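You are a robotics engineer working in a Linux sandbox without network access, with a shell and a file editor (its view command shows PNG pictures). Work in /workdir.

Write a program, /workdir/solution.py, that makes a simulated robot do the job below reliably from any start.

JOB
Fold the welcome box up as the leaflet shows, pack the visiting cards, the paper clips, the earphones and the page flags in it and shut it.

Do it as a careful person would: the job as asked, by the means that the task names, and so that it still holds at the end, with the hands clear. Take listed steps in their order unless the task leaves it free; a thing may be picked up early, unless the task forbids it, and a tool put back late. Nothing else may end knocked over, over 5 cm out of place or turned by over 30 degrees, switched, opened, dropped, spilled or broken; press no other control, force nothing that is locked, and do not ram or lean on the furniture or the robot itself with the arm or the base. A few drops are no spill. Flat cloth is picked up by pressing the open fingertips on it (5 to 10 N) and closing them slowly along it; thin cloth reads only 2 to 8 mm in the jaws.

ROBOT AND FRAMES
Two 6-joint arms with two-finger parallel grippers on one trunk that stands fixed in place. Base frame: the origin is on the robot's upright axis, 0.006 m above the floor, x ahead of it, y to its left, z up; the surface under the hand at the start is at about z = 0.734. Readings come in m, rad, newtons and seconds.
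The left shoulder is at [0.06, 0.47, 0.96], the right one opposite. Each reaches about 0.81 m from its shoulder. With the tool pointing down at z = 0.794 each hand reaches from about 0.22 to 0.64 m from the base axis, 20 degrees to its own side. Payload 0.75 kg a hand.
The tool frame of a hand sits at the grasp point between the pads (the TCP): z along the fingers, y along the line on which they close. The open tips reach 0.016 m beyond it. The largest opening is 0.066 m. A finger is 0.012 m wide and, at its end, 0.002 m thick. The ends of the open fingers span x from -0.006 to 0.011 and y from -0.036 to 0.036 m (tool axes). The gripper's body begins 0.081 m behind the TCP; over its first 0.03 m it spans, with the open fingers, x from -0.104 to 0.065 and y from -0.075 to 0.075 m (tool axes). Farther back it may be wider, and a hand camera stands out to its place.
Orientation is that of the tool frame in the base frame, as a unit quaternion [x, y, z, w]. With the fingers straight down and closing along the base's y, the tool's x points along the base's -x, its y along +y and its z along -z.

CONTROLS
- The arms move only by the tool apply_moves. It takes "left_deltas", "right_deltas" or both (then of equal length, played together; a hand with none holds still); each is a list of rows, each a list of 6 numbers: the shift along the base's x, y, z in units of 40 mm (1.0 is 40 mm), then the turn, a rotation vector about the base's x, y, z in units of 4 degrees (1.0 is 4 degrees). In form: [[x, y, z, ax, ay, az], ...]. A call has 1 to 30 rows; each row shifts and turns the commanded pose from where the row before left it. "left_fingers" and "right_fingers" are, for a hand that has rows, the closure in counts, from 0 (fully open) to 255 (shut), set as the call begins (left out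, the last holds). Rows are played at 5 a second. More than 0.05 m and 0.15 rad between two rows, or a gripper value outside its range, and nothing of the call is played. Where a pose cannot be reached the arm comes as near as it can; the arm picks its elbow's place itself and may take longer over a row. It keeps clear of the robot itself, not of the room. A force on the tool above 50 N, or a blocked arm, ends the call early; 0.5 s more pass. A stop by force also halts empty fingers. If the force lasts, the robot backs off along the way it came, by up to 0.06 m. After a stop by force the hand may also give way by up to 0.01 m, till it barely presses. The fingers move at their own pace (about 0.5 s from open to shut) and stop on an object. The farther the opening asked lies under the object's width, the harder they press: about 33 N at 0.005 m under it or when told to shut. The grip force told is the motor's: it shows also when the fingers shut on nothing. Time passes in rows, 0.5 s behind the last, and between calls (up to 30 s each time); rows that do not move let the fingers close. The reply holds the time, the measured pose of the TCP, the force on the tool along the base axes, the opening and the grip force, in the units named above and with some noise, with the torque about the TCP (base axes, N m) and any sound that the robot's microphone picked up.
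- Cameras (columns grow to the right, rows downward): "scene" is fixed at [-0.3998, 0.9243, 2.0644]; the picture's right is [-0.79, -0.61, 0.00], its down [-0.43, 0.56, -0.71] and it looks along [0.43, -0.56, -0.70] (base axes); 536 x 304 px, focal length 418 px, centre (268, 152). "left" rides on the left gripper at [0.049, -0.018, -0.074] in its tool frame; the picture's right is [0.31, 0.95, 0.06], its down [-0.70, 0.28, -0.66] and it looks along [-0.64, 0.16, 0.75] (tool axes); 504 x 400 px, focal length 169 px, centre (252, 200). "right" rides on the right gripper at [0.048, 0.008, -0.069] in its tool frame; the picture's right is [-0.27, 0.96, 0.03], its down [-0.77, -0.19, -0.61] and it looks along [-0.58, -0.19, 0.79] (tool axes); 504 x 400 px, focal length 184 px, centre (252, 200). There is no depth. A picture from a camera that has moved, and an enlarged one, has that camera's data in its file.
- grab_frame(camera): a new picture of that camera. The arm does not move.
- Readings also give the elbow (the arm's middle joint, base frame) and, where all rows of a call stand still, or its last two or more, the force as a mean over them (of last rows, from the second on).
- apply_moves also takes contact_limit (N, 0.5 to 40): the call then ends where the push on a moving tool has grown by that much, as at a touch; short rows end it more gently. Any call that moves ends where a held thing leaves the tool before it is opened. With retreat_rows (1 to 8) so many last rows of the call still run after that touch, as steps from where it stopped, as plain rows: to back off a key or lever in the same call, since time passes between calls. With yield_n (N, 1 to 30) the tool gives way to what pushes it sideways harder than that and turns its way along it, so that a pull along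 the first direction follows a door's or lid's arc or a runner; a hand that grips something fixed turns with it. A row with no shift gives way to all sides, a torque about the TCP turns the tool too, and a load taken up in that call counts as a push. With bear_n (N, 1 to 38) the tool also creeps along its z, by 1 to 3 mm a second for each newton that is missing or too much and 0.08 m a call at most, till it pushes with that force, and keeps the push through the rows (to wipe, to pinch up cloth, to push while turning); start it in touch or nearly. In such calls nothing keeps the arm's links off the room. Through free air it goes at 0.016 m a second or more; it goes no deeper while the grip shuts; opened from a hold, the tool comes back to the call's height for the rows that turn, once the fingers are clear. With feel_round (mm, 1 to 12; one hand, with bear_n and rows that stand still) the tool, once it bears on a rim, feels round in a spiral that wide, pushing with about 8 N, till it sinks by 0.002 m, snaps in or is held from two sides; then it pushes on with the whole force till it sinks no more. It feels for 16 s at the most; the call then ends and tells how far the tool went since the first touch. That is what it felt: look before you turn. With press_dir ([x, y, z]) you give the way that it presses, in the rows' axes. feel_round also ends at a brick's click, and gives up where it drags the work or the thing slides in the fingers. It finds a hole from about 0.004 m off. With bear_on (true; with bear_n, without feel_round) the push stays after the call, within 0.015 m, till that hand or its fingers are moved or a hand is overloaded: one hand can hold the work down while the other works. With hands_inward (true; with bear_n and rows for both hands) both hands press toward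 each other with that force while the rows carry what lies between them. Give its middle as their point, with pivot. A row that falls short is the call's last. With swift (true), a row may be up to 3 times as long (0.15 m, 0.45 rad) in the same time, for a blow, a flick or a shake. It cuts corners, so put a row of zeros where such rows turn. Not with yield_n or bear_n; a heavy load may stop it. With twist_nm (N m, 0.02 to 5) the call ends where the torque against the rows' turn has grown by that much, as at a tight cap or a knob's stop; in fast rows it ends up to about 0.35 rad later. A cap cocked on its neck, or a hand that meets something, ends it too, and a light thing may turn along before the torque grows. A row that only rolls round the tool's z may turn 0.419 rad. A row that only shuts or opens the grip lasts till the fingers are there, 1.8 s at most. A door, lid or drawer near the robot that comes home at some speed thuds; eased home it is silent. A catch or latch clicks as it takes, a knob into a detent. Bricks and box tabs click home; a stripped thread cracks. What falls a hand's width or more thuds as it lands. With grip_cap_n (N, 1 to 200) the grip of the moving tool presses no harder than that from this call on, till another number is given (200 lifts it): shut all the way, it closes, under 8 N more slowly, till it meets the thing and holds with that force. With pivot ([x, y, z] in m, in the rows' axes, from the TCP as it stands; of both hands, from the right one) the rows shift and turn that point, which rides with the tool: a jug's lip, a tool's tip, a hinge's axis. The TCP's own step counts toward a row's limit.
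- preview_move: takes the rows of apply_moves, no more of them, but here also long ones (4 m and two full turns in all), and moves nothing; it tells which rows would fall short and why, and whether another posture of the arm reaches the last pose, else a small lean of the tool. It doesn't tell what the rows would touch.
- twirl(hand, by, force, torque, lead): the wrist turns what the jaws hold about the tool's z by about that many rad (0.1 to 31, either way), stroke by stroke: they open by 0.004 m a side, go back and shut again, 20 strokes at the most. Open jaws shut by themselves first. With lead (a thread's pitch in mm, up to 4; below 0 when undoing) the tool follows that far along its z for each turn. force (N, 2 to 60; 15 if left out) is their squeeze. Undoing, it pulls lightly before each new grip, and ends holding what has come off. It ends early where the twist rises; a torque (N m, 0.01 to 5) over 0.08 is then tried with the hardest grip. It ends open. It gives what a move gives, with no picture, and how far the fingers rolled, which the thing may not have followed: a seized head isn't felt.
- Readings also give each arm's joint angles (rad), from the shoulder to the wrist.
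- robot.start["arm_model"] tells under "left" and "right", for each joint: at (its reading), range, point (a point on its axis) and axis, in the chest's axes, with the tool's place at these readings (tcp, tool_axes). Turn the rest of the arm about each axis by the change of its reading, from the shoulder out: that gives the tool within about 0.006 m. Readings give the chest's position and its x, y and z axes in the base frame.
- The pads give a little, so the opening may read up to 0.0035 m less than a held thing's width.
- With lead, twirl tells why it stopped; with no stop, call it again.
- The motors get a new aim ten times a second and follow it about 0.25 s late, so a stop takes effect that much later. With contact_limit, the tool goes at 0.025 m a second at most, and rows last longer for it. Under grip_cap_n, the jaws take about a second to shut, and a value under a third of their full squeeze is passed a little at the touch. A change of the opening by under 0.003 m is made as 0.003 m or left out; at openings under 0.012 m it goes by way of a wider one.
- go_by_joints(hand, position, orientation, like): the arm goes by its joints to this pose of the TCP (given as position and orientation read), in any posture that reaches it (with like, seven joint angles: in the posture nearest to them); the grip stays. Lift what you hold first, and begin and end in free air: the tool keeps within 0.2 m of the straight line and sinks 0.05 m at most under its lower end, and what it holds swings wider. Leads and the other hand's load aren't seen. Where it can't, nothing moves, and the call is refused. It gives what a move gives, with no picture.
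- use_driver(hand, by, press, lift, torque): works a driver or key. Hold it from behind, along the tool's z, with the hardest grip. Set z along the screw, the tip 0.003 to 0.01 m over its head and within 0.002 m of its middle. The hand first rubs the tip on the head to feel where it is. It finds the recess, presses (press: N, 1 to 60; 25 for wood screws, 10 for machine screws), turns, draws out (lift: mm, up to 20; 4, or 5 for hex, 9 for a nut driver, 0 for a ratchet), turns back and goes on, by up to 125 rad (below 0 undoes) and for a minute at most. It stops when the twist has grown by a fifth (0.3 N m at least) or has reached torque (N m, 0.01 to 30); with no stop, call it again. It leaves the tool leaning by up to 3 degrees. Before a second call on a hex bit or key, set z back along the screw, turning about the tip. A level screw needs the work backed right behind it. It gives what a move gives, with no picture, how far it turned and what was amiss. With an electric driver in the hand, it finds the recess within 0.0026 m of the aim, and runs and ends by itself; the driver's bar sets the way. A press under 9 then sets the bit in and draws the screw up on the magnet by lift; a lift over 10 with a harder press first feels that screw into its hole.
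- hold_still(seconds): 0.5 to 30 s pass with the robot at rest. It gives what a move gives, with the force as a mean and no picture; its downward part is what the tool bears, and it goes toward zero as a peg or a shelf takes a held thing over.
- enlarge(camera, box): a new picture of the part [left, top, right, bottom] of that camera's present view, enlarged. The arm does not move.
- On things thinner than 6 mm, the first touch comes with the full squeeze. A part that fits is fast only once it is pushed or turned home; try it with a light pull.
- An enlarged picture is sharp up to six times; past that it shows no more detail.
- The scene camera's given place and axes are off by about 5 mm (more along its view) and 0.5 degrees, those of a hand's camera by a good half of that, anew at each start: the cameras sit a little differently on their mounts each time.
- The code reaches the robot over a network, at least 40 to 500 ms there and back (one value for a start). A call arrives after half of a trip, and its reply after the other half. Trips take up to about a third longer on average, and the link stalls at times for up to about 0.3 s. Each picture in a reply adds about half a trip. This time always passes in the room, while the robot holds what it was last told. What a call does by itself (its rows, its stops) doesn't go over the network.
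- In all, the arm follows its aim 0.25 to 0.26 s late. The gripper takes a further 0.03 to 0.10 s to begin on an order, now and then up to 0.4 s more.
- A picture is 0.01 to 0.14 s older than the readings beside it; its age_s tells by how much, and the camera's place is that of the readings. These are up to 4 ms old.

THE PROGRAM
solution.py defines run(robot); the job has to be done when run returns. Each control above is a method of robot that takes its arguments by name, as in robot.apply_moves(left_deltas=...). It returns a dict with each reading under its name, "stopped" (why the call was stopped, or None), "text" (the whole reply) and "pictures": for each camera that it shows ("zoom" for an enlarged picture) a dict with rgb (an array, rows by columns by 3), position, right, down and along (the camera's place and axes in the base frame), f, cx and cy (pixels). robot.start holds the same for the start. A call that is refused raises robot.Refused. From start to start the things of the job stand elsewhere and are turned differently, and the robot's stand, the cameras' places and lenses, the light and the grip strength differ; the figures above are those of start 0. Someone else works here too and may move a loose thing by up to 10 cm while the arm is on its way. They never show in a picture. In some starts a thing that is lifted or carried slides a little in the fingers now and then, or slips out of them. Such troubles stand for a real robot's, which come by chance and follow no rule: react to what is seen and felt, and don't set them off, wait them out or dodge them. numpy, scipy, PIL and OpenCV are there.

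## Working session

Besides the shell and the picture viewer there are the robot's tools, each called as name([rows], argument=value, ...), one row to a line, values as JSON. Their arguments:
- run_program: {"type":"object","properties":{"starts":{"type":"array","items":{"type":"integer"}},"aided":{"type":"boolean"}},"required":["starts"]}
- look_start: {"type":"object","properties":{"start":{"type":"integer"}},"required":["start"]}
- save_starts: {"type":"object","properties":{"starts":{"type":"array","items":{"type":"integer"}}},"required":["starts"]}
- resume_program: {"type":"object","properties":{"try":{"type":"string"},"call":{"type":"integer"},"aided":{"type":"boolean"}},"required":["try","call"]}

Start 0 reads:
clock: 0.0
left_position: [0.3373, 0.103, 0.9777]
left_orientation: [0.004, 1.0, 0.01, -0.006]
left_wrist_force: [0.0, -0.5, -0.3]
left_torque: [0.04, 0.02, -0.02]
left_opening: 0.066
left_finger_force: 0.1
left_joint angles: [0.923, 0.382, 0.0, 1.318, 0.0, 1.464, 0.916]
left_elbow: [0.1609, 0.3371, 1.2161]
right_position: [0.3784, -0.2725, 1.0618]
right_orientation: [-0.001, 1.0, -0.005, -0.01]
right_wrist_force: [-0.2, -0.2, -0.6]
right_torque: [0.01, 0.04, 0.0]
right_opening: 0.066
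right_finger_force: 0.1
right_joint angles: [0.555, 0.066, 0.0, 1.485, 0.002, 1.613, 0.552]
right_elbow: [0.1268, -0.4279, 1.2548]
chest position: [-0.0, -0.0, 0.9601]
chest axes: [[1.0, -0.0004, 0.0], [0.0004, 1.0, 0.0], [0.0, 0.0, 1.0]]
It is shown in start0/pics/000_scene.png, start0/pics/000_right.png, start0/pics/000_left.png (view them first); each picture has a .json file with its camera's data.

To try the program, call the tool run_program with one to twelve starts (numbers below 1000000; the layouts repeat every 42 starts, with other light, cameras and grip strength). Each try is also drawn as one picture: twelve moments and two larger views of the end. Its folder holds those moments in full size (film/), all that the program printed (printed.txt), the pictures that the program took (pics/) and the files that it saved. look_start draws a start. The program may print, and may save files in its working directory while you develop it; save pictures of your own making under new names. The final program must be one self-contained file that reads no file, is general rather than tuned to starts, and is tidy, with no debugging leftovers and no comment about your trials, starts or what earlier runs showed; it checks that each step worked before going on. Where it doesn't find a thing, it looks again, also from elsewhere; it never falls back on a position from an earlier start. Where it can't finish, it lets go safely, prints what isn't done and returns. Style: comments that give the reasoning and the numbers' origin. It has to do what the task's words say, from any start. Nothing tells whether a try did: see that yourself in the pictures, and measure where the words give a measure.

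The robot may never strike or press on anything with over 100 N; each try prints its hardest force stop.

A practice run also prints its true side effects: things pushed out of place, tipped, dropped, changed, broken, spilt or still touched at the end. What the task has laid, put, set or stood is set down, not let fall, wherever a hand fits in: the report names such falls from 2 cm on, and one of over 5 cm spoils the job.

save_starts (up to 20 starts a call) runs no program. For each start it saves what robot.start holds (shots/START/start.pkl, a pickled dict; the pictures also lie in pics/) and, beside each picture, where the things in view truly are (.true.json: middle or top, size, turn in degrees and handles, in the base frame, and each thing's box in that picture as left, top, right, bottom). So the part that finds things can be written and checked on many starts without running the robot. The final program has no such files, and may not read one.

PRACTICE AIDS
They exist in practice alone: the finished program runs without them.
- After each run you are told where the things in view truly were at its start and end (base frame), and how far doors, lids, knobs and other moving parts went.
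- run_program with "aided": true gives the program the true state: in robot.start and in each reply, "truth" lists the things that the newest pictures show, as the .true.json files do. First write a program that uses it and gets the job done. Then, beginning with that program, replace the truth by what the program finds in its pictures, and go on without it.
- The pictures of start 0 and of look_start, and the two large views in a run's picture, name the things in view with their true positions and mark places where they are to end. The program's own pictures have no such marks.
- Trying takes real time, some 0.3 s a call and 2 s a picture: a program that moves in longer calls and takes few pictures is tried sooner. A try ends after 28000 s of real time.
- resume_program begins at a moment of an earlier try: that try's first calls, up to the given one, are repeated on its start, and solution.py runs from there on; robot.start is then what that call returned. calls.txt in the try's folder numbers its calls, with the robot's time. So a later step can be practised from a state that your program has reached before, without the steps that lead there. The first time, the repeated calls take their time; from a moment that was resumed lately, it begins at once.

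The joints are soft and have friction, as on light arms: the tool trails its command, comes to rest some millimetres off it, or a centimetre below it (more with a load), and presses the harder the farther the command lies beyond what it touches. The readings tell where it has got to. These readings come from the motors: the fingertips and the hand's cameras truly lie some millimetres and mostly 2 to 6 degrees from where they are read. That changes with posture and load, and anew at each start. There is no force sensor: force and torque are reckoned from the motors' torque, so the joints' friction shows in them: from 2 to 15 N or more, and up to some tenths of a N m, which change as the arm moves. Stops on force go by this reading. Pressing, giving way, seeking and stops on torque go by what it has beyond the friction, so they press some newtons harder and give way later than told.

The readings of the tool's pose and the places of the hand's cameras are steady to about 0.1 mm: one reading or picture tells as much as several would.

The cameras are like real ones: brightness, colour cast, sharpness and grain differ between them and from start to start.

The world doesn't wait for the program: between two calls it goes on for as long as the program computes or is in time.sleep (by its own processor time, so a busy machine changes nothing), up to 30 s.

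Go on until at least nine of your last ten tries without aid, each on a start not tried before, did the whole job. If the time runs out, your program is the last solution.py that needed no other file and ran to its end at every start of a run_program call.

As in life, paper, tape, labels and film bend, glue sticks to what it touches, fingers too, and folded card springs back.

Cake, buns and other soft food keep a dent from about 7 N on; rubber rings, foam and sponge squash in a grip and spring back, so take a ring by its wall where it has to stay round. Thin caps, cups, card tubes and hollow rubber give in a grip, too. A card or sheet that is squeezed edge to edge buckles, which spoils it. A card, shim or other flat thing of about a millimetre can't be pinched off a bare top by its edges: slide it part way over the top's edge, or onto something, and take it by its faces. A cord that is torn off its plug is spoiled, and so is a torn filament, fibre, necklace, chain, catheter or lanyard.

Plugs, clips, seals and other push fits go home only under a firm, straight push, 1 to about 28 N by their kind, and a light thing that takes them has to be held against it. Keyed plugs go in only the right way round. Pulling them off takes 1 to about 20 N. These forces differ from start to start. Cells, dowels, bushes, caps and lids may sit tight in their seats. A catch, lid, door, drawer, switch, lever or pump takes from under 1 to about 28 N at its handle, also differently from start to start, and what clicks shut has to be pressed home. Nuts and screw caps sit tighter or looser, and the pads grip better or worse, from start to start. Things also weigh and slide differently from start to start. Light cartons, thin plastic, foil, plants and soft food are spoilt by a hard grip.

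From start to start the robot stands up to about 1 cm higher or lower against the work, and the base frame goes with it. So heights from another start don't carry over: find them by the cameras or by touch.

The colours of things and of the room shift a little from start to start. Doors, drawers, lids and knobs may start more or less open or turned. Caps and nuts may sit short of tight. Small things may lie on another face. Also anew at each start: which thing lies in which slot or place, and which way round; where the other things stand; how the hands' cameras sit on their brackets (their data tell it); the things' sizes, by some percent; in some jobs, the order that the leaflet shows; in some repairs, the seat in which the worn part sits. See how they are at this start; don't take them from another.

```bash
cd /workdir; ls -laR . | head -50; cat start0/pics/*.json; nproc; free -g; python3 -V
```

```text
.:
total 16
drwxr-xr-x  4 agent agent 4096 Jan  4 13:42 .
drwxr-xr-x 22 root  root  4096 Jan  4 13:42 ..
drwxr-xr-x  2 agent agent 4096 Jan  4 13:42 pics
drwxr-xr-x  3 agent agent 4096 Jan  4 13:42 start0

./pics:
total 8
drwxr-xr-x 2 agent agent 4096 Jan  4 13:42 .
drwxr-xr-x 4 agent agent 4096 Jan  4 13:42 ..

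./start0:
total 12
drwxr-xr-x 3 agent agent 4096 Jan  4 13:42 .
drwxr-xr-x 4 agent agent 4096 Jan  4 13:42 ..
drwxr-xr-x 2 agent agent 4096 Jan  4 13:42 pics

./start0/pics:
total 796
drwxr-xr-x 2 agent agent   4096 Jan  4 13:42 .
drwxr-xr-x 3 agent agent   4096 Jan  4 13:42 ..
-rw-r--r-- 1 agent agent    197 Jan  1  1970 000_left.json
-rw-r--r-- 1 agent agent 251847 Jan  1  1970 000_left.png
-rw-r--r-- 1 agent agent    200 Jan  1  1970 000_right.json
-rw-r--r-- 1 agent agent 312650 Jan  1  1970 000_right.png
-rw-r--r-- 1 agent agent    199 Jan  1  1970 000_scene.json
-rw-r--r-- 1 agent agent 221347 Jan  1  1970 000_scene.png
{"position": [0.29, 0.0849, 1.0527], "right": [-0.3099, 0.9499, -0.0398], "down": [0.7133, 0.2599, 0.6509], "along": [0.6287, 0.1734, -0.7582], "f": 169.2, "cx": 252.0, "cy": 200.0, "age_s": 0.025}{"position": [0.3323, -0.2641, 1.133], "right": [0.2638, 0.9632, -0.0506], "down": [0.7807, -0.1824, 0.5977], "along": [0.5664, -0.1972, -0.8002], "f": 184.3, "cx": 252.0, "cy": 200.0, "age_s": 0.041}{"position": [-0.3998, 0.9243, 2.0644], "right": [-0.7947, -0.6069, 0.0], "down": [-0.4276, 0.5599, -0.7097], "along": [0.4307, -0.564, -0.7045], "f": 417.6, "cx": 268.0, "cy": 152.0, "age_s": 0.054}2
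               total        used        free      shared  buff/cache   available
Mem:               3           0           3           0           0           3
Swap:              0           0           0
Python 3.13.15
```

View /workdir/start0/pics/000_scene.png

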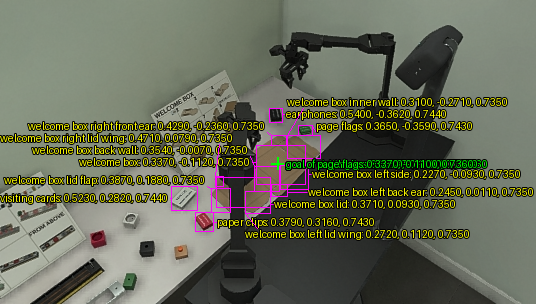

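View /workdir/start0/pics/000_right.png

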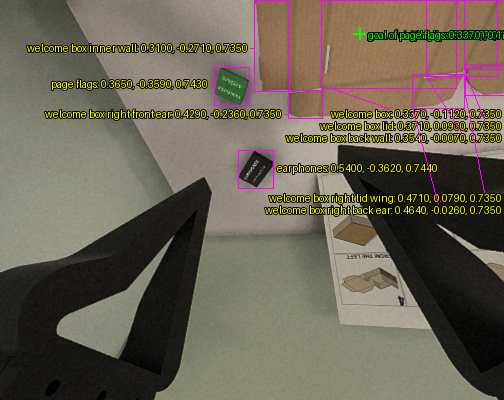

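View /workdir/start0/pics/000_left.png

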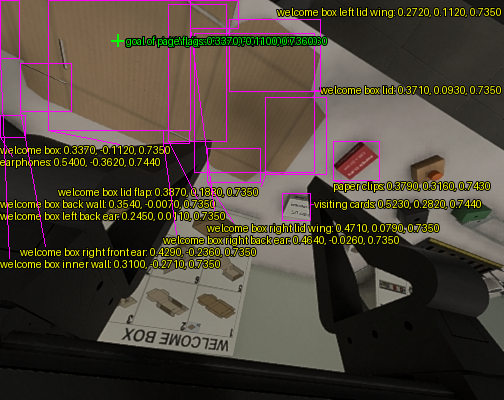

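save_starts(starts=[0,1,2,3,4,5,6,7,8,9,10,11,12,13,14,15,16,17,18,19])

```text
shots/0: start.pkl, pics/000_scene.true.json, pics/000_right.true.json, pics/000_left.true.json
shots/1: start.pkl, pics/000_scene.true.json, pics/000_right.true.json, pics/000_left.true.json
shots/2: start.pkl, pics/000_scene.true.json, pics/000_right.true.json, pics/000_left.true.json
shots/3: start.pkl, pics/000_scene.true.json, pics/000_right.true.json, pics/000_left.true.json
shots/4: start.pkl, pics/000_scene.true.json, pics/000_right.true.json, pics/000_left.true.json
shots/5: start.pkl, pics/000_scene.true.json, pics/000_right.true.json, pics/000_left.true.json
shots/6: start.pkl, pics/000_scene.true.json, pics/000_right.true.json, pics/000_left.true.json
shots/7: start.pkl, pics/000_scene.true.json, pics/000_right.true.json, pics/000_left.true.json
shots/8: start.pkl, pics/000_scene.true.json, pics/000_right.true.json, pics/000_left.true.json
shots/9: start.pkl, pics/000_scene.true.json, pics/000_right.true.json, pics/000_left.true.json
shots/10: start.pkl, pics/000_scene.true.json, pics/000_right.true.json, pics/000_left.true.json
shots/11: start.pkl, pics/000_scene.true.json, pics/000_right.true.json, pics/000_left.true.json
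shots/12: start.pkl, pics/000_scene.true.json, pics/000_right.true.json, pics/000_left.true.json
shots/13: start.pkl, pics/000_scene.true.json, pics/000_right.true.json, pics/000_left.true.json
shots/14: start.pkl, pics/000_scene.true.json, pics/000_right.true.json, pics/000_left.true.json
shots/15: start.pkl, pics/000_scene.true.json, pics/000_right.true.json, pics/000_left.true.json
shots/16: start.pkl, pics/000_scene.true.json, pics/000_right.true.json, pics/000_left.true.json
shots/17: start.pkl, pics/000_scene.true.json, pics/000_right.true.json, pics/000_left.true.json
shots/18: start.pkl, pics/000_scene.true.json, pics/000_right.true.json, pics/000_left.true.json
shots/19: start.pkl, pics/000_scene.true.json, pics/000_right.true.json, pics/000_left.true.json
```

look_start(start=1)

```text
clock: 0.0
left_position: [0.2859, 0.0438, 1.0728]
left_orientation: [0.002, 1.0, 0.011, -0.006]
left_wrist_force: [-0.3, -0.4, -0.6]
left_torque: [0.01, -0.01, -0.01]
left_opening: 0.0659
left_finger_force: 0.0
left_joint angles: [1.084, 0.51, 0.0, 0.792, 0.0, 1.866, 1.079]
left_elbow: [0.153, 0.295, 1.193]
right_position: [0.4162, -0.2653, 0.9902]
right_orientation: [-0.002, 1.0, -0.005, -0.009]
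right_wrist_force: [0.8, 0.2, 0.1]
right_torque: [0.0, 0.03, 0.03]
right_opening: 0.0659
right_finger_force: 0.1
right_joint angles: [0.522, 0.206, 0.0, 1.539, 0.0, 1.419, 0.518]
right_elbow: [0.164, -0.41, 1.2419]
chest position: [0.0, -0.0, 0.9599]
chest axes: [[1.0, 0.0, 0.0], [0.0, 1.0, 0.0], [0.0, 0.0, 1.0]]
pictures: runs/002_start1/pics/000_scene.png, runs/002_start1/pics/000_right.png, runs/002_start1/pics/000_left.png
```

```bash
cd /workdir; cat shots/0/pics/000_scene.true.json; echo; python3 -c "
import pickle
s=pickle.load(open('shots/0/start.pkl','rb'))
for k,v in s.items():
    if k!='pictures': print(k,v)
print({k:list(v.keys()) for k,v in s['pictures'].items()})
"; ls shots/0/pics; pip list 2>/dev/null
```

```text
{"time_s": 0.0, "things": [{"name": "welcome box", "centre": [0.337, -0.112, 0.735], "size": [0.173, 0.163, 0.003], "yaw": -9.0, "tilt": 0, "foot_top_z": [0.733, 0.736], "box": [256, 145, 305, 184]}, {"name": "visiting cards", "centre": [0.523, 0.282, 0.744], "size": [0.094, 0.057, 0.021], "yaw": 97.0, "tilt": 0, "foot_top_z": [0.733, 0.754], "box": [171, 186, 197, 210]}, {"name": "welcome box inside", "top": [0.337, -0.11, 0.736], "size": [0.146, 0.126], "yaw": -9.0}, {"name": "paper clips", "centre": [0.379, 0.316, 0.743], "size": [0.063, 0.043, 0.02], "yaw": -16.0, "tilt": 0, "foot_top_z": [0.733, 0.754], "box": [195, 212, 213, 231]}, {"name": "earphones", "centre": [0.54, -0.362, 0.744], "size": [0.074, 0.053, 0.021], "yaw": 134.0, "tilt": 0, "foot_top_z": [0.733, 0.755], "box": [269, 108, 282, 122]}, {"name": "page flags", "centre": [0.365, -0.359, 0.743], "size": [0.051, 0.042, 0.018], "yaw": -128.0, "tilt": 0, "foot_top_z": [0.733, 0.752], "box": [298, 125, 312, 135]}, {"name": "welcome box lid", "centre": [0.371, 0.093, 0.735], "moves":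 "turns", "axis": [0.99, -0.16, 0.0], "pivot": [0.358, 0.017, 0.735], "now": 0.0, "shut_open": [90.0, 0.0], "box": [216, 177, 270, 207]}, {"name": "welcome box left lid wing", "centre": [0.272, 0.112, 0.735], "handles": [[0.26, 0.126, 0.735]], "moves": "turns", "axis": [0.16, 0.99, 0.0], "pivot": [0.29, 0.106, 0.735], "now": 0.0, "shut_open": [90.0, 0.0], "box": [245, 191, 270, 213]}, {"name": "welcome box lid flap", "centre": [0.387, 0.188, 0.735], "handles": [[0.389, 0.201, 0.735]], "moves": "turns", "axis": [0.99, -0.16, 0.0], "pivot": [0.383, 0.168, 0.735], "now": 0.0, "shut_open": [90.0, 0.0], "box": [211, 188, 230, 212]}, {"name": "welcome box back wall", "centre": [0.354, -0.007, 0.735], "moves": "turns", "axis": [0.99, -0.16, 0.0], "pivot": [0.35, -0.031, 0.735], "now": -0.0, "shut_open": [90.0, 0.0], "box": [254, 166, 279, 191]}, {"name": "welcome box left back ear", "centre": [0.245, 0.011, 0.735], "handles": [[0.258, 0.03, 0.735]], "moves": "turns", "axis": [0.99, -0.16, 0.0], "pivot": [0.239, -0.016, 0.735], "now": 0.0, "shut_open": [90.0, 0.0], "box": [271, 184, 287, 196]}, {"name": "welcome box right lid wing", "centre": [0.471, 0.079, 0.735], "handles": [[0.487, 0.088, 0.735]], "moves": "turns", "axis": [-0.16, -0.99, 0.0], "pivot": [0.452, 0.079, 0.735], "now": 0.0, "shut_open": [90.0, 0.0], "box": [215, 176, 223, 186]}, {"name": "welcome box right back ear", "centre": [0.464, -0.026, 0.735], "handles": [[0.463, -0.004, 0.735]], "moves": "turns", "axis": [0.99, -0.16, 0.0], "pivot": [0.46, -0.053, 0.735], "now": 0.0, "shut_open": [90.0, 0.0]}, {"name": "welcome box left side", "centre": [0.227, -0.093, 0.735], "moves": "turns", "axis": [0.16, 0.99, 0.0], "pivot": [0.251, -0.098, 0.735], "now": -0.0, "shut_open": [90.0, 0.0], "box": [280, 165, 308, 189]},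 {"name": "welcome box right front ear", "centre": [0.429, -0.236, 0.735], "handles": [[0.421, -0.258, 0.735]], "moves": "turns", "axis": [-0.99, 0.16, 0.0], "pivot": [0.434, -0.207, 0.735], "now": -0.0, "shut_open": [90.0, 0.0], "box": [271, 135, 286, 145]}, {"name": "welcome box inner wall", "centre": [0.31, -0.271, 0.735], "handles": [[0.308, -0.287, 0.735]], "moves": "turns", "axis": [-0.99, 0.16, 0.0], "pivot": [0.314, -0.247, 0.735], "now": 0.0, "shut_open": [90.0, 0.0], "box": [287, 135, 320, 158]}]}
stopped None
text clock: 0.0
left_position: [0.3373, 0.103, 0.9777]
left_orientation: [0.004, 1.0, 0.01, -0.006]
left_wrist_force: [0.0, -0.5, -0.3]
left_torque: [0.04, 0.02, -0.02]
left_opening: 0.066
left_finger_force: 0.1
left_joint angles: [0.923, 0.382, 0.0, 1.318, 0.0, 1.464, 0.916]
left_elbow: [0.1609, 0.3371, 1.2161]
right_position: [0.3784, -0.2725, 1.0618]
right_orientation: [-0.001, 1.0, -0.005, -0.01]
right_wrist_force: [-0.2, -0.2, -0.6]
right_torque: [0.01, 0.04, 0.0]
right_opening: 0.066
right_finger_force: 0.1
right_joint angles: [0.555, 0.066, 0.0, 1.485, 0.002, 1.613, 0.552]
right_elbow: [0.1268, -0.4279, 1.2548]
chest position: [-0.0, -0.0, 0.9601]
chest axes: [[1.0, -0.0004, 0.0], [0.0004, 1.0, 0.0], [0.0, 0.0, 1.0]]
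clock 0.0
left_position [0.3373, 0.103, 0.9777]
left_orientation [0.004, 1.0, 0.01, -0.006]
left_wrist_force [0.0, -0.5, -0.3]
left_torque [0.04, 0.02, -0.02]
left_opening 0.066
left_finger_force 0.1
left_joint angles [0.923, 0.382, 0.0, 1.318, 0.0, 1.464, 0.916]
left_elbow [0.1609, 0.3371, 1.2161]
right_position [0.3784, -0.2725, 1.0618]
right_orientation [-0.001, 1.0, -0.005, -0.01]
right_wrist_force [-0.2, -0.2, -0.6]
right_torque [0.01, 0.04, 0.0]
right_opening 0.066
right_finger_force 0.1
right_joint angles [0.555, 0.066, 0.0, 1.485, 0.002, 1.613, 0.552]
right_elbow [0.1268, -0.4279, 1.2548]
chest position [-0.0, -0.0, 0.9601]
chest axes [[1.0, -0.0004, 0.0], [0.0004, 1.0, 0.0], [0.0, 0.0, 1.0]]
arm_model {'left': {'at': [0.92363, 0.38188, 0.0, 1.3186, -0.0007, 1.46433, 0.91682], 'range': [[-3.05433, 3.05433], [-1.81514, 1.22173], [0.0, 0.0], [0.03491, 3.10669], [-3.05433, 3.05433], [-1.8326, 2.19911], [-3.05433, 3.05433]], 'point': [[0.06, 0.47, -0.048], [0.06, 0.47, 0.0], [0.06, 0.47, 0.0], [0.1607, 0.3367, 0.2562], [0.2803, 0.1785, 0.2304], [0.3401, 0.0994, 0.2174], [0.3387, 0.1014, 0.1127]], 'axis': [[0.0, 0.0, -1.0], [0.7978, 0.6029, 0.0], [0.0, 0.0, 0.0], [0.7978, 0.6029, 0.0], [-0.5979, 0.7911, 0.1293], [0.7979, 0.6028, 0.0007], [0.0135, -0.019, 0.9997]], 'slides': [False, False, False, False, False, False, False], 'tcp': [0.3375, 0.1032, 0.0177], 'tool_axes': [[-0.9999, 0.0059, 0.0128], [0.0062, 0.9998, 0.0189], [-0.0127, 0.019, -0.9997]]}, 'right': {'at': [0.55467, 0.0658, 0.0, 1.48475, 0.00175, 1.61286, 0.55135], 'range': [[-3.05433, 3.05433], [-1.81514, 1.22173], [0.0, 0.0], [0.03491, 3.10669], [-3.05433, 3.05433], [-1.8326, 2.19911], [-3.05433, 3.05433]], 'point': [[0.06, -0.47, -0.0481], [0.06, -0.47, 0.0], [0.06, -0.47, 0.0], [0.1273, -0.4283, 0.2954],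 [0.2972, -0.323, 0.2995], [0.3822, -0.2704, 0.3015], [0.3802, -0.2714, 0.1968]], 'axis': [[0.0, 0.0, 1.0], [-0.5266, 0.8501, 0.0], [0.0, 0.0, 0.0], [-0.5266, 0.8501, 0.0], [0.8499, 0.5265, 0.0203], [-0.5267, 0.8501, 0.0017], [-0.0194, -0.01, -0.9998]], 'slides': [False, False, False, False, False, False, False], 'tcp': [0.3784, -0.2724, 0.1018], 'tool_axes': [[-0.9998, -0.0026, 0.0186], [-0.0027, 0.9999, -0.01], [-0.0186, -0.01, -0.9998]]}}
{'scene': ['position', 'right', 'down', 'along', 'f', 'cx', 'cy', 'age_s', 'rgb'], 'right': ['position', 'right', 'down', 'along', 'f', 'cx', 'cy', 'age_s', 'rgb'], 'left': ['position', 'right', 'down', 'along', 'f', 'cx', 'cy', 'age_s', 'rgb']}
000_left.json
000_left.png
000_left.true.json
000_right.json
000_right.png
000_right.true.json
000_scene.json
000_scene.png
000_scene.true.json
```

View /workdir/runs/002_start1/pics/000_scene.png

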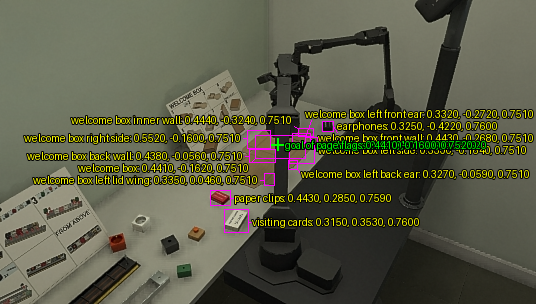

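```bash
cd /workdir; python3 - <<'E'
import json,glob,pickle,numpy as np
from PIL import Image
for s in range(20):
    th={}
    for c in ['scene','left','right']:
        for t in json.load(open(f'shots/{s}/pics/000_{c}.true.json'))['things']: th[t['name']]=t
    st=pickle.load(open(f'shots/{s}/start.pkl','rb'))
    print(s, st['pictures']['scene']['position'], st['pictures']['scene']['f'], st['left_position'], st['right_position'])
    for n in ['welcome box','visiting cards','paper clips','earphones','page flags']:
        if n in th: t=th[n]; print('   ',n,t['centre'],t['size'],t['yaw'],t['tilt'])
    if 'welcome box inside' in th: print('    ',th['welcome box inside'])
    if s<2:
        for n,t in th.items(): print(t)
ims=[Image.open(f'shots/{s}/pics/000_scene.png') for s in range(12)]
W=Image.new('RGB',(536*3,304*4))
for i,m in enumerate(ims): W.paste(m,((i%3)*536,(i//3)*304))
W.save('pics/m.png')
E
python3 -c "
import numpy,scipy,cv2,PIL;print(numpy.__version__,scipy.__version__,cv2.__version__,PIL.__version__)
import matplotlib"
```

```text
0 [-0.3998  0.9243  2.0644] 417.6 [0.3373, 0.103, 0.9777] [0.3784, -0.2725, 1.0618]
    welcome box [0.337, -0.112, 0.735] [0.173, 0.163, 0.003] -9.0 0
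    visiting cards [0.523, 0.282, 0.744] [0.094, 0.057, 0.021] 97.0 0
    paper clips [0.379, 0.316, 0.743] [0.063, 0.043, 0.02] -16.0 0
    earphones [0.54, -0.362, 0.744] [0.074, 0.053, 0.021] 134.0 0
    page flags [0.365, -0.359, 0.743] [0.051, 0.042, 0.018] -128.0 0
     {'name': 'welcome box inside', 'top': [0.337, -0.11, 0.736], 'size': [0.146, 0.126], 'yaw': -9.0}
{'name': 'welcome box', 'centre': [0.337, -0.112, 0.735], 'size': [0.173, 0.163, 0.003], 'yaw': -9.0, 'tilt': 0, 'foot_top_z': [0.733, 0.736], 'box': [321, 0, 456, 88]}
{'name': 'visiting cards', 'centre': [0.523, 0.282, 0.744], 'size': [0.094, 0.057, 0.021], 'yaw': 97.0, 'tilt': 0, 'foot_top_z': [0.733, 0.754]}
{'name': 'welcome box inside', 'top': [0.337, -0.11, 0.736], 'size': [0.146, 0.126], 'yaw': -9.0}
{'name': 'paper clips', 'centre': [0.379, 0.316, 0.743], 'size': [0.063, 0.043, 0.02], 'yaw': -16.0, 'tilt': 0, 'foot_top_z': [0.733, 0.754]}
{'name': 'earphones', 'centre': [0.54, -0.362, 0.744], 'size': [0.074, 0.053, 0.021], 'yaw': 134.0, 'tilt': 0, 'foot_top_z': [0.733, 0.755], 'box': [238, 150, 273, 188]}
{'name': 'page flags', 'centre': [0.365, -0.359, 0.743], 'size': [0.051, 0.042, 0.018], 'yaw': -128.0, 'tilt': 0, 'foot_top_z': [0.733, 0.752], 'box': [214, 67, 249, 105]}
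{'name': 'welcome box lid', 'centre': [0.371, 0.093, 0.735], 'moves': 'turns', 'axis': [0.99, -0.16, 0.0], 'pivot': [0.358, 0.017, 0.735], 'now': 0.0, 'shut_open': [90.0, 0.0], 'box': [464, 0, 504, 69]}
{'name': 'welcome box left lid wing', 'centre': [0.272, 0.112, 0.735], 'handles': [[0.26, 0.126, 0.735]], 'moves': 'turns', 'axis': [0.16, 0.99, 0.0], 'pivot': [0.29, 0.106, 0.735], 'now': 0.0, 'shut_open': [90.0, 0.0]}
{'name': 'welcome box lid flap', 'centre': [0.387, 0.188, 0.735], 'handles': [[0.389, 0.201, 0.735]], 'moves': 'turns', 'axis': [0.99, -0.16, 0.0], 'pivot': [0.383, 0.168, 0.735], 'now': 0.0, 'shut_open': [90.0, 0.0]}
{'name': 'welcome box back wall', 'centre': [0.354, -0.007, 0.735], 'moves': 'turns', 'axis': [0.99, -0.16, 0.0], 'pivot': [0.35, -0.031, 0.735], 'now': -0.0, 'shut_open': [90.0, 0.0], 'box': [426, 0, 497, 76]}
{'name': 'welcome box left back ear', 'centre': [0.245, 0.011, 0.735], 'handles': [[0.258, 0.03, 0.735]], 'moves': 'turns', 'axis': [0.99, -0.16, 0.0], 'pivot': [0.239, -0.016, 0.735], 'now': 0.0, 'shut_open': [90.0, 0.0]}
{'name': 'welcome box right lid wing', 'centre': [0.471, 0.079, 0.735], 'handles': [[0.487, 0.088, 0.735]], 'moves': 'turns', 'axis': [-0.16, -0.99, 0.0], 'pivot': [0.452, 0.079, 0.735], 'now': 0.0, 'shut_open': [90.0, 0.0], 'box': [465, 64, 504, 95]}
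{'name': 'welcome box right back ear', 'centre': [0.464, -0.026, 0.735], 'handles': [[0.463, -0.004, 0.735]], 'moves': 'turns', 'axis': [0.99, -0.16, 0.0], 'pivot': [0.46, -0.053, 0.735], 'now': 0.0, 'shut_open': [90.0, 0.0], 'box': [412, 74, 464, 108]}
{'name': 'welcome box left side', 'centre': [0.227, -0.093, 0.735], 'moves': 'turns', 'axis': [0.16, 0.99, 0.0], 'pivot': [0.251, -0.098, 0.735], 'now': -0.0, 'shut_open': [90.0, 0.0]}
{'name': 'welcome box right front ear', 'centre': [0.429, -0.236, 0.735], 'handles': [[0.421, -0.258, 0.735]], 'moves': 'turns', 'axis': [-0.99, 0.16, 0.0], 'pivot': [0.434, -0.207, 0.735], 'now': -0.0, 'shut_open': [90.0, 0.0], 'box': [288, 90, 322, 118]}
{'name': 'welcome box inner wall', 'centre': [0.31, -0.271, 0.735], 'handles': [[0.308, -0.287, 0.735]], 'moves': 'turns', 'axis': [-0.99, 0.16, 0.0], 'pivot': [0.314, -0.247, 0.735], 'now': 0.0, 'shut_open': [90.0, 0.0], 'box': [254, 0, 289, 91]}
1 [-0.3927  1.2323  1.8434] 417.6 [0.2859, 0.0438, 1.0728] [0.4162, -0.2653, 0.9902]
    welcome box [0.441, -0.162, 0.751] [0.173, 0.163, 0.003] 1.0 0
    visiting cards [0.315, 0.353, 0.76] [0.087, 0.053, 0.021] -79.0 0
    paper clips [0.443, 0.285, 0.759] [0.063, 0.042, 0.019] 178.0 0
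    earphones [0.325, -0.422, 0.76] [0.066, 0.047, 0.021] -61.0 0
    page flags [0.612, -0.426, 0.758] [0.057, 0.047, 0.017] -3.0 0
     {'name': 'welcome box inside', 'top': [0.441, -0.16, 0.752], 'size': [0.146, 0.126], 'yaw': 1.0}
{'name': 'welcome box', 'centre': [0.441, -0.162, 0.751], 'size': [0.173, 0.163, 0.003], 'yaw': 1.0, 'tilt': 0, 'foot_top_z': [0.749, 0.752], 'box': [255, 42, 378, 186]}
{'name': 'visiting cards', 'centre': [0.315, 0.353, 0.76], 'size': [0.087, 0.053, 0.021], 'yaw': -79.0, 'tilt': 0, 'foot_top_z': [0.749, 0.77]}
{'name': 'welcome box inside', 'top': [0.441, -0.16, 0.752], 'size': [0.146, 0.126], 'yaw': 1.0}
{'name': 'paper clips', 'centre': [0.443, 0.285, 0.759], 'size': [0.063, 0.042, 0.019], 'yaw': 178.0, 'tilt': 0, 'foot_top_z': [0.749, 0.768]}
{'name': 'earphones', 'centre': [0.325, -0.422, 0.76], 'size': [0.066, 0.047, 0.021], 'yaw': -61.0, 'tilt': 0, 'foot_top_z': [0.749, 0.77], 'box': [92, 44, 157, 115]}
{'name': 'page flags', 'centre': [0.612, -0.426, 0.758], 'size': [0.057, 0.047, 0.017], 'yaw': -3.0, 'tilt': 0, 'foot_top_z': [0.749, 0.766], 'box': [182, 223, 212, 250]}
{'name': 'welcome box front wall', 'centre': [0.443, -0.268, 0.751], 'moves': 'turns', 'axis': [-1.0, -0.02, 0.0], 'pivot': [0.442, -0.244, 0.751], 'now': -0.0, 'shut_open': [90.0, 0.0], 'box': [221, 77, 276, 192]}
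{'name': 'welcome box wall top', 'centre': [0.444, -0.296, 0.751], 'moves': 'turns', 'axis': [-1.0, -0.02, 0.0], 'pivot': [0.444, -0.293, 0.751], 'now': -0.0, 'shut_open': [90.0, 0.0], 'box': [217, 89, 250, 191]}
{'name': 'welcome box inner wall', 'centre': [0.444, -0.324, 0.751], 'handles': [[0.445, -0.34, 0.751]], 'moves': 'turns', 'axis': [-1.0, -0.02, 0.0], 'pivot': [0.444, -0.299, 0.751], 'now': 0.0, 'shut_open': [90.0, 0.0], 'box': [188, 91, 246, 194]}
{'name': 'welcome box left front ear', 'centre': [0.332, -0.272, 0.751], 'handles': [[0.342, -0.294, 0.751]], 'moves': 'turns', 'axis': [-1.0, -0.02, 0.0], 'pivot': [0.331, -0.243, 0.751], 'now': -0.0, 'shut_open': [90.0, 0.0], 'box': [208, 33, 257, 86]}
{'name': 'welcome box left side', 'centre': [0.33, -0.164, 0.751], 'moves': 'turns', 'axis': [-0.02, 1.0, 0.0], 'pivot': [0.354, -0.164, 0.751], 'now': 0.0, 'shut_open': [90.0, 0.0], 'box': [249, 0, 379, 77]}
{'name': 'welcome box right front ear', 'centre': [0.554, -0.267, 0.751], 'handles': [[0.55, -0.29, 0.751]], 'moves': 'turns', 'axis': [-1.0, -0.02, 0.0], 'pivot': [0.554, -0.238, 0.751], 'now': -0.0, 'shut_open': [90.0, 0.0], 'box': [247, 187, 281, 210]}
{'name': 'welcome box right side', 'centre': [0.552, -0.16, 0.751], 'moves': 'turns', 'axis': [0.02, -1.0, 0.0], 'pivot': [0.527, -0.16, 0.751], 'now': 0.0, 'shut_open': [90.0, 0.0], 'box': [277, 167, 366, 207]}
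{'name': 'welcome box back wall', 'centre': [0.438, -0.056, 0.751], 'moves': 'turns', 'axis': [1.0, 0.02, 0.0], 'pivot': [0.439, -0.08, 0.751], 'now': -0.0, 'shut_open': [90.0, 0.0], 'box': [367, 31, 420, 167]}
{'name': 'welcome box left back ear', 'centre': [0.327, -0.059, 0.751], 'handles': [[0.337, -0.038, 0.751]], 'moves': 'turns', 'axis': [1.0, 0.02, 0.0], 'pivot': [0.327, -0.086, 0.751], 'now': 0.0, 'shut_open': [90.0, 0.0], 'box': [376, 0, 429, 40]}
{'name': 'welcome box left lid wing', 'centre': [0.335, 0.046, 0.751], 'handles': [[0.321, 0.057, 0.751]], 'moves': 'turns', 'axis': [-0.02, 1.0, 0.0], 'pivot': [0.354, 0.043, 0.751], 'now': 0.0, 'shut_open': [90.0, 0.0], 'box': [423, 0, 504, 34]}
2 [0.0737 0.6993 1.9562] 417.6 [0.3449, 0.0735, 0.9914] [0.423, -0.2628, 1.0137]
    welcome box [0.438, -0.068, 0.74] [0.173, 0.163, 0.003] 163.0 0
    visiting cards [0.3, -0.51, 0.749] [0.087, 0.053, 0.021] -170.0 0
    paper clips [0.506, -0.385, 0.748] [0.059, 0.04, 0.019] 129.0 0
    earphones [0.575, 0.241, 0.749] [0.067, 0.048, 0.021] -27.0 0
    page flags [0.601, 0.379, 0.747] [0.054, 0.045, 0.017] -44.0 0
     {'name': 'welcome box inside', 'top': [0.437, -0.069, 0.741], 'size': [0.146, 0.126], 'yaw': 163.0}
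3 [-0.046  -0.0652  2.054 ] 417.6 [0.3247, 0.1403, 0.999] [0.3287, -0.1292, 1.021]
    welcome box [0.453, -0.006, 0.747] [0.173, 0.163, 0.003] -17.0 0
    visiting cards [0.322, 0.34, 0.755] [0.098, 0.06, 0.021] 41.0 0
    paper clips [0.472, -0.326, 0.755] [0.062, 0.042, 0.019] 147.0 0
    earphones [0.338, 0.235, 0.756] [0.073, 0.052, 0.022] 179.0 0
    page flags [0.531, -0.269, 0.754] [0.053, 0.043, 0.018] 163.0 0
     {'name': 'welcome box inside', 'top': [0.453, -0.004, 0.748], 'size': [0.146, 0.126], 'yaw': -17.0}
4 [0.0176 0.2569 2.2084] 407.4 [0.3227, 0.1453, 1.0393] [0.4019, -0.2249, 0.9766]
    welcome box [0.453, -0.041, 0.744] [0.173, 0.163, 0.003] 26.0 0
    visiting cards [0.399, 0.454, 0.753] [0.087, 0.053, 0.02] -116.0 0
    paper clips [0.368, -0.39, 0.753] [0.058, 0.039, 0.021] 179.0 0
    earphones [0.419, 0.292, 0.754] [0.066, 0.047, 0.022] 122.0 0
    page flags [0.619, -0.403, 0.752] [0.054, 0.044, 0.018] 95.0 0
     {'name': 'welcome box inside', 'top': [0.452, -0.039, 0.746], 'size': [0.146, 0.126], 'yaw': 26.0}
5 [-0.0731 -0.1301  2.0986] 417.6 [0.3807, 0.1712, 0.9848] [0.33, -0.1257, 1.0205]
    welcome box [0.331, -0.079, 0.738] [0.173, 0.163, 0.003] 9.0 0
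    visiting cards [0.397, 0.296, 0.746] [0.093, 0.057, 0.019] -75.0 0
    paper clips [0.385, 0.443, 0.746] [0.058, 0.039, 0.02] 97.0 0
    earphones [0.391, -0.354, 0.748] [0.073, 0.052, 0.023] -80.0 0
    page flags [0.495, -0.264, 0.746] [0.053, 0.043, 0.019] 5.0 0
     {'name': 'welcome box inside', 'top': [0.331, -0.078, 0.739], 'size': [0.146, 0.126], 'yaw': 9.0}
6 [-0.8501  1.2233  2.2445] 417.6 [0.3332, 0.1183, 1.0026] [0.3782, -0.2455, 1.0326]
    welcome box [0.393, -0.099, 0.743] [0.173, 0.163, 0.003] -5.0 0
    visiting cards [0.325, 0.301, 0.752] [0.097, 0.059, 0.02] -170.0 0
    paper clips [0.669, -0.398, 0.752] [0.064, 0.043, 0.019] -170.0 0
    earphones [0.429, -0.395, 0.752] [0.065, 0.047, 0.021] 99.0 0
    page flags [0.604, 0.328, 0.751] [0.054, 0.044, 0.018] 63.0 0
     {'name': 'welcome box inside', 'top': [0.393, -0.098, 0.745], 'size': [0.146, 0.126], 'yaw': -5.0}
7 [ 0.0248 -0.4833  1.5872] 362.8 [0.4413, 0.2542, 0.9845] [0.2782, -0.073, 1.0691]
    welcome box [0.474, 0.095, 0.751] [0.173, 0.163, 0.003] -175.0 0
    visiting cards [0.387, -0.341, 0.76] [0.095, 0.058, 0.02] -167.0 0
    paper clips [0.568, 0.302, 0.76] [0.058, 0.039, 0.02] 32.0 0
    earphones [0.388, 0.358, 0.761] [0.073, 0.052, 0.022] 145.0 0
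    page flags [0.478, -0.402, 0.759] [0.059, 0.048, 0.019] -24.0 0
     {'name': 'welcome box inside', 'top': [0.474, 0.093, 0.753], 'size': [0.146, 0.126], 'yaw': -175.0}
8 [-0.4563  0.6882  2.1814] 417.6 [0.3405, 0.0936, 1.0065] [0.3085, -0.1726, 1.0636]
    welcome box [0.403, -0.08, 0.749] [0.173, 0.163, 0.003] 18.0 0
    visiting cards [0.416, -0.452, 0.757] [0.086, 0.052, 0.02] -62.0 0
    paper clips [0.377, -0.318, 0.757] [0.063, 0.043, 0.019] -153.0 0
    earphones [0.458, 0.332, 0.758] [0.067, 0.048, 0.021] 159.0 0
    page flags [0.348, 0.329, 0.756] [0.059, 0.048, 0.018] -108.0 0
     {'name': 'welcome box inside', 'top': [0.402, -0.079, 0.75], 'size': [0.146, 0.126], 'yaw': 18.0}
9 [-0.2631  1.0656  2.0343] 417.6 [0.3485, 0.0578, 1.024] [0.4857, -0.3522, 0.9748]
    welcome box [0.395, -0.166, 0.749] [0.173, 0.163, 0.003] 6.0 0
    visiting cards [0.421, -0.461, 0.758] [0.087, 0.053, 0.021] -68.0 0
    paper clips [0.576, 0.308, 0.758] [0.062, 0.042, 0.019] -98.0 0
    earphones [0.499, -0.384, 0.759] [0.066, 0.047, 0.022] -160.0 0
    page flags [0.289, 0.272, 0.757] [0.054, 0.045, 0.019] 147.0 0
     {'name': 'welcome box inside', 'top': [0.394, -0.164, 0.751], 'size': [0.146, 0.126], 'yaw': 6.0}
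10 [0.2025 0.7673 1.4382] 319.0 [0.3212, 0.1486, 1.0624] [0.3613, -0.2095, 1.0321]
    welcome box [0.447, -0.081, 0.745] [0.173, 0.163, 0.003] 37.0 0
    visiting cards [0.458, 0.356, 0.753] [0.099, 0.061, 0.019] 111.0 0
    paper clips [0.653, -0.375, 0.753] [0.059, 0.04, 0.02] -37.0 0
    earphones [0.607, 0.329, 0.754] [0.074, 0.053, 0.021] 79.0 0
    page flags [0.602, -0.258, 0.752] [0.056, 0.046, 0.017] -120.0 0
     {'name': 'welcome box inside', 'top': [0.446, -0.079, 0.746], 'size': [0.146, 0.126], 'yaw': 37.0}
11 [ 0.1716 -0.5111  1.6464] 278.8 [0.33, 0.1271, 1.0225] [0.3647, -0.2036, 1.0488]
    welcome box [0.458, -0.044, 0.746] [0.173, 0.163, 0.003] 17.0 0
    visiting cards [0.626, -0.353, 0.755] [0.089, 0.054, 0.02] -135.0 0
    paper clips [0.492, -0.399, 0.755] [0.06, 0.041, 0.021] -81.0 0
    earphones [0.604, 0.266, 0.756] [0.069, 0.049, 0.022] -107.0 0
    page flags [0.545, 0.406, 0.754] [0.053, 0.044, 0.019] 123.0 0
     {'name': 'welcome box inside', 'top': [0.457, -0.043, 0.748], 'size': [0.146, 0.126], 'yaw': 17.0}
12 [ 0.111  -0.2496  1.7612] 335.3 [0.3777, 0.1774, 0.9746] [0.3244, -0.1393, 1.0114]
    welcome box [0.403, -0.011, 0.743] [0.173, 0.163, 0.003] -13.0 0
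    visiting cards [0.352, 0.337, 0.752] [0.1, 0.061, 0.02] -179.0 0
    paper clips [0.49, -0.396, 0.751] [0.058, 0.039, 0.019] -78.0 0
    earphones [0.589, 0.261, 0.753] [0.071, 0.051, 0.023] -56.0 0
    page flags [0.369, -0.316, 0.751] [0.052, 0.043, 0.018] -76.0 0
     {'name': 'welcome box inside', 'top': [0.404, -0.01, 0.745], 'size': [0.146, 0.126], 'yaw': -13.0}
13 [0.0696 0.3805 1.6684] 376.6 [0.3678, 0.1976, 1.017] [0.3201, -0.1496, 1.0097]
    welcome box [0.464, -0.021, 0.738] [0.173, 0.163, 0.003] -1.0 0
    visiting cards [0.431, -0.408, 0.746] [0.099, 0.06, 0.019] -162.0 0
    paper clips [0.444, -0.29, 0.746] [0.059, 0.04, 0.02] -134.0 0
    earphones [0.39, 0.41, 0.747] [0.071, 0.051, 0.022] -17.0 0
    page flags [0.681, 0.374, 0.746] [0.052, 0.042, 0.019] 103.0 0
     {'name': 'welcome box inside', 'top': [0.464, -0.019, 0.739], 'size': [0.146, 0.126], 'yaw': -1.0}
14 [-0.5038  0.7605  2.0116] 417.6 [0.3345, 0.1137, 0.9921] [0.3763, -0.2749, 1.0321]
    welcome box [0.467, -0.094, 0.733] [0.173, 0.163, 0.003] 6.0 0
    visiting cards [0.56, 0.254, 0.741] [0.089, 0.054, 0.019] 11.0 0
    paper clips [0.581, -0.438, 0.742] [0.066, 0.045, 0.022] 133.0 0
    earphones [0.361, 0.302, 0.744] [0.068, 0.048, 0.024] -68.0 0
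    page flags [0.589, -0.322, 0.74] [0.054, 0.044, 0.017] 60.0 0
     {'name': 'welcome box inside', 'top': [0.467, -0.092, 0.735], 'size': [0.146, 0.126], 'yaw': 6.0}
15 [-0.0372  0.017   2.2121] 417.6 [0.3462, 0.0664, 1.0261] [0.3917, -0.2071, 0.9603]
    welcome box [0.346, -0.058, 0.735] [0.173, 0.163, 0.003] 31.0 0
    visiting cards [0.613, 0.375, 0.744] [0.085, 0.052, 0.021] 28.0 0
    paper clips [0.389, -0.35, 0.743] [0.067, 0.045, 0.02] 6.0 0
    earphones [0.463, 0.251, 0.744] [0.073, 0.052, 0.022] 163.0 0
    page flags [0.525, -0.511, 0.742] [0.059, 0.048, 0.017] 63.0 0
     {'name': 'welcome box inside', 'top': [0.345, -0.057, 0.736], 'size': [0.146, 0.126], 'yaw': 31.0}
16 [ 0.0543 -0.5176  1.635 ] 330.3 [0.3317, 0.1216, 1.0375] [0.3022, -0.1841, 1.0806]
    welcome box [0.366, -0.017, 0.749] [0.173, 0.163, 0.003] -2.0 0
    visiting cards [0.567, 0.383, 0.758] [0.088, 0.054, 0.02] -18.0 0
    paper clips [0.58, -0.365, 0.757] [0.061, 0.042, 0.019] 79.0 0
    earphones [0.421, -0.372, 0.759] [0.065, 0.046, 0.023] 132.0 0
    page flags [0.61, 0.256, 0.756] [0.053, 0.044, 0.017] 101.0 0
     {'name': 'welcome box inside', 'top': [0.366, -0.015, 0.751], 'size': [0.146, 0.126], 'yaw': -2.0}
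17 [ 0.0022 -0.4054  1.6896] 417.6 [0.3486, 0.0525, 0.9938] [0.3682, -0.2714, 0.9691]
    welcome box [0.405, -0.099, 0.736] [0.173, 0.163, 0.003] -7.0 0
    visiting cards [0.421, 0.385, 0.744] [0.096, 0.058, 0.02] 160.0 0
    paper clips [0.38, -0.476, 0.744] [0.058, 0.039, 0.02] 5.0 0
    earphones [0.605, 0.213, 0.746] [0.068, 0.048, 0.023] -177.0 0
    page flags [0.648, -0.395, 0.743] [0.055, 0.045, 0.017] -139.0 0
     {'name': 'welcome box inside', 'top': [0.405, -0.097, 0.737], 'size': [0.146, 0.126], 'yaw': -7.0}
18 [-0.0805  0.8657  2.2158] 417.6 [0.3438, 0.0789, 1.0303] [0.3833, -0.2386, 1.0012]
    welcome box [0.464, -0.153, 0.736] [0.173, 0.163, 0.003] 11.0 0
    visiting cards [0.482, 0.301, 0.744] [0.087, 0.053, 0.019] -64.0 0
    paper clips [0.638, -0.398, 0.745] [0.064, 0.043, 0.019] -58.0 0
    earphones [0.315, -0.327, 0.746] [0.065, 0.046, 0.022] 71.0 0
    page flags [0.605, 0.203, 0.744] [0.058, 0.048, 0.017] 134.0 0
     {'name': 'welcome box inside', 'top': [0.464, -0.152, 0.738], 'size': [0.146, 0.126], 'yaw': 11.0}
19 [ 0.1373 -0.2304  1.8362] 412.4 [0.3366, 0.1079, 1.0178] [0.3709, -0.1905, 0.9696]
    welcome box [0.408, -0.098, 0.745] [0.173, 0.163, 0.003] 0.0 0
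    visiting cards [0.356, 0.389, 0.753] [0.099, 0.06, 0.02] 127.0 0
    paper clips [0.615, 0.197, 0.753] [0.065, 0.044, 0.019] 124.0 0
    earphones [0.484, -0.493, 0.754] [0.071, 0.051, 0.021] 171.0 0
    page flags [0.516, -0.289, 0.753] [0.056, 0.046, 0.019] 170.0 0
     {'name': 'welcome box inside', 'top': [0.408, -0.096, 0.746], 'size': [0.146, 0.126], 'yaw': 0.0}
2.3.5 1.16.1 4.12.0 12.3.0Traceback (most recent call last):
  File "<string>", line 3, in <module>
    import matplotlib
ModuleNotFoundError: No module named 'matplotlib'
```

View /workdir/pics/m.png

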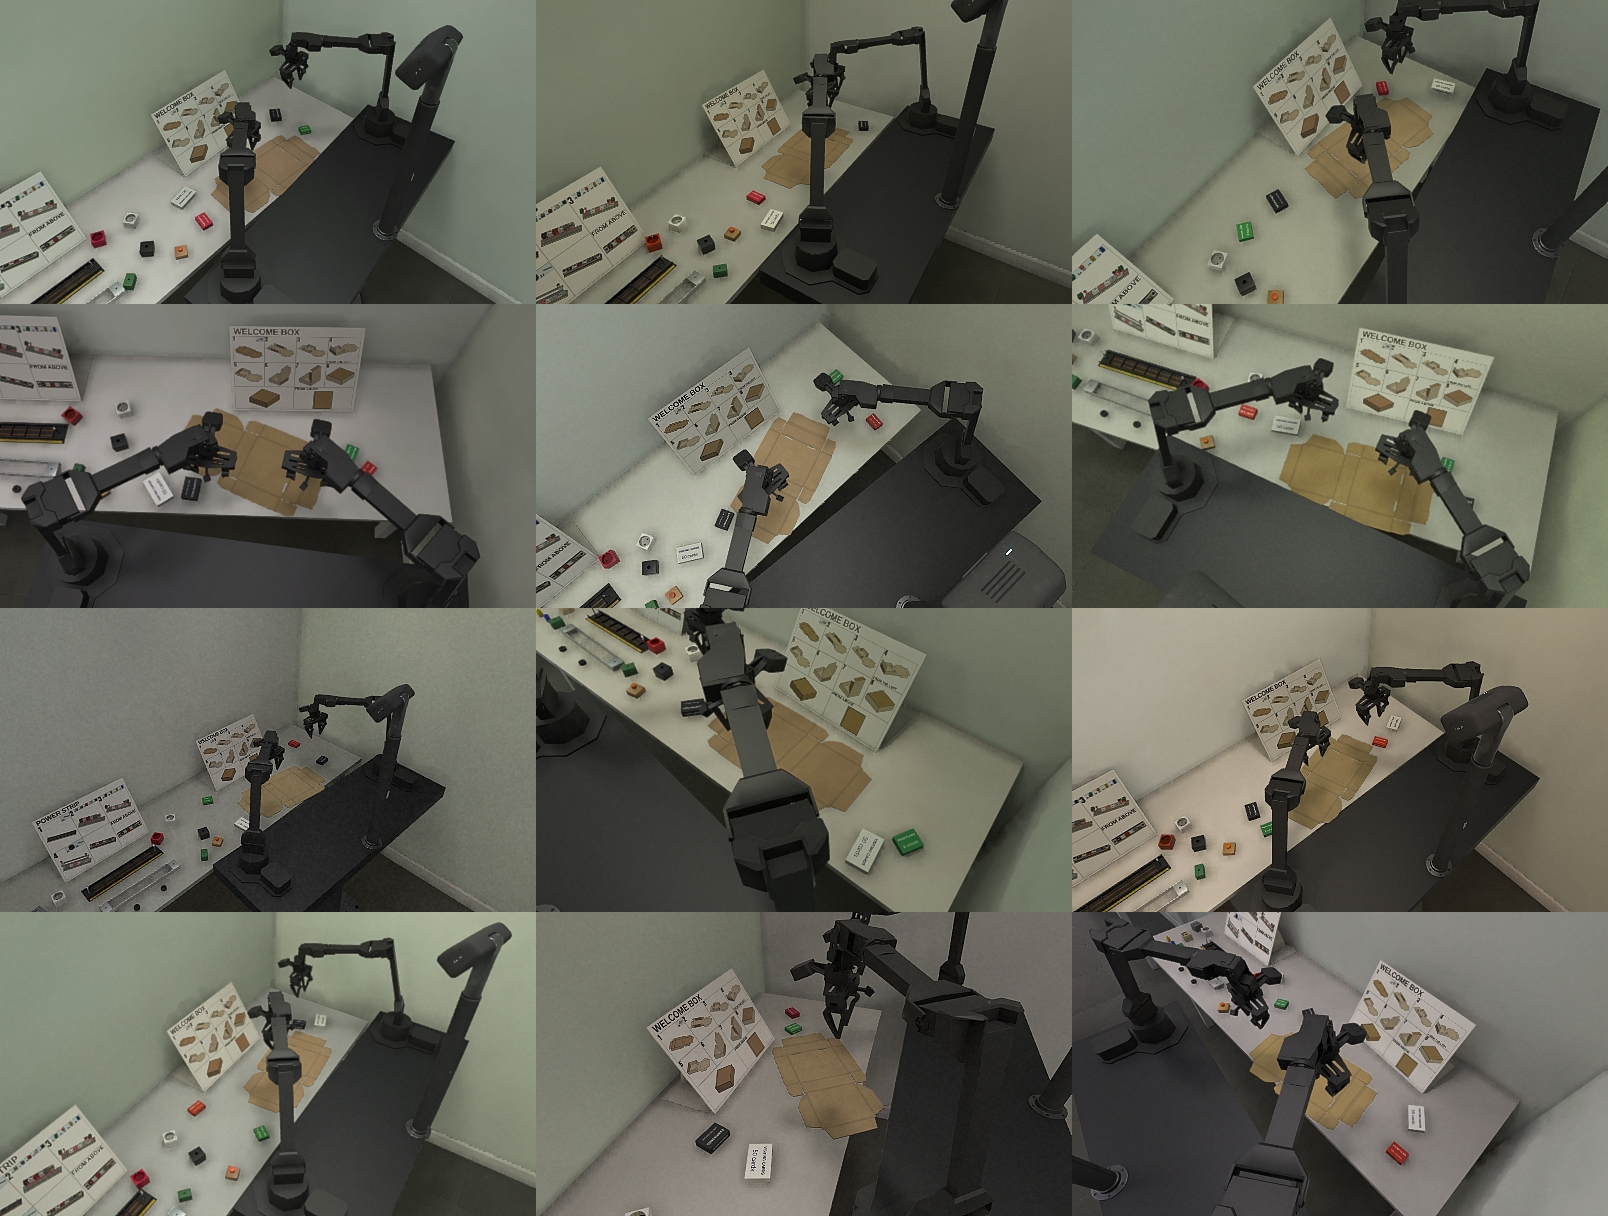

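```bash
cd /workdir; cat > solution.py <<'E'
import numpy as np
from PIL import Image
def run(robot):
    r=robot.apply_moves(left_deltas=[[0,1,0.3,0,0,0]]*7,right_deltas=[[0,-1,0.3,0,0,0]]*7)
    print(r['text']); print(r.keys(), r['pictures'].keys())
    r=robot.grab_frame(camera='scene')
    print(r['text']); print(r.keys())
    for i,b in enumerate([[225,15,305,65],[290,15,370,65],[225,55,305,110],[290,55,370,110],[220,15,380,112],[170,95,360,215],[175,100,275,160],[175,150,275,210],[255,105,355,165],[255,155,355,215]]):
        r=robot.enlarge(camera='scene',box=b)
        p=r['pictures']['zoom']
        print({k:v for k,v in p.items() if k!='rgb'},p['rgb'].shape)
E
```

```text
(no output)
```

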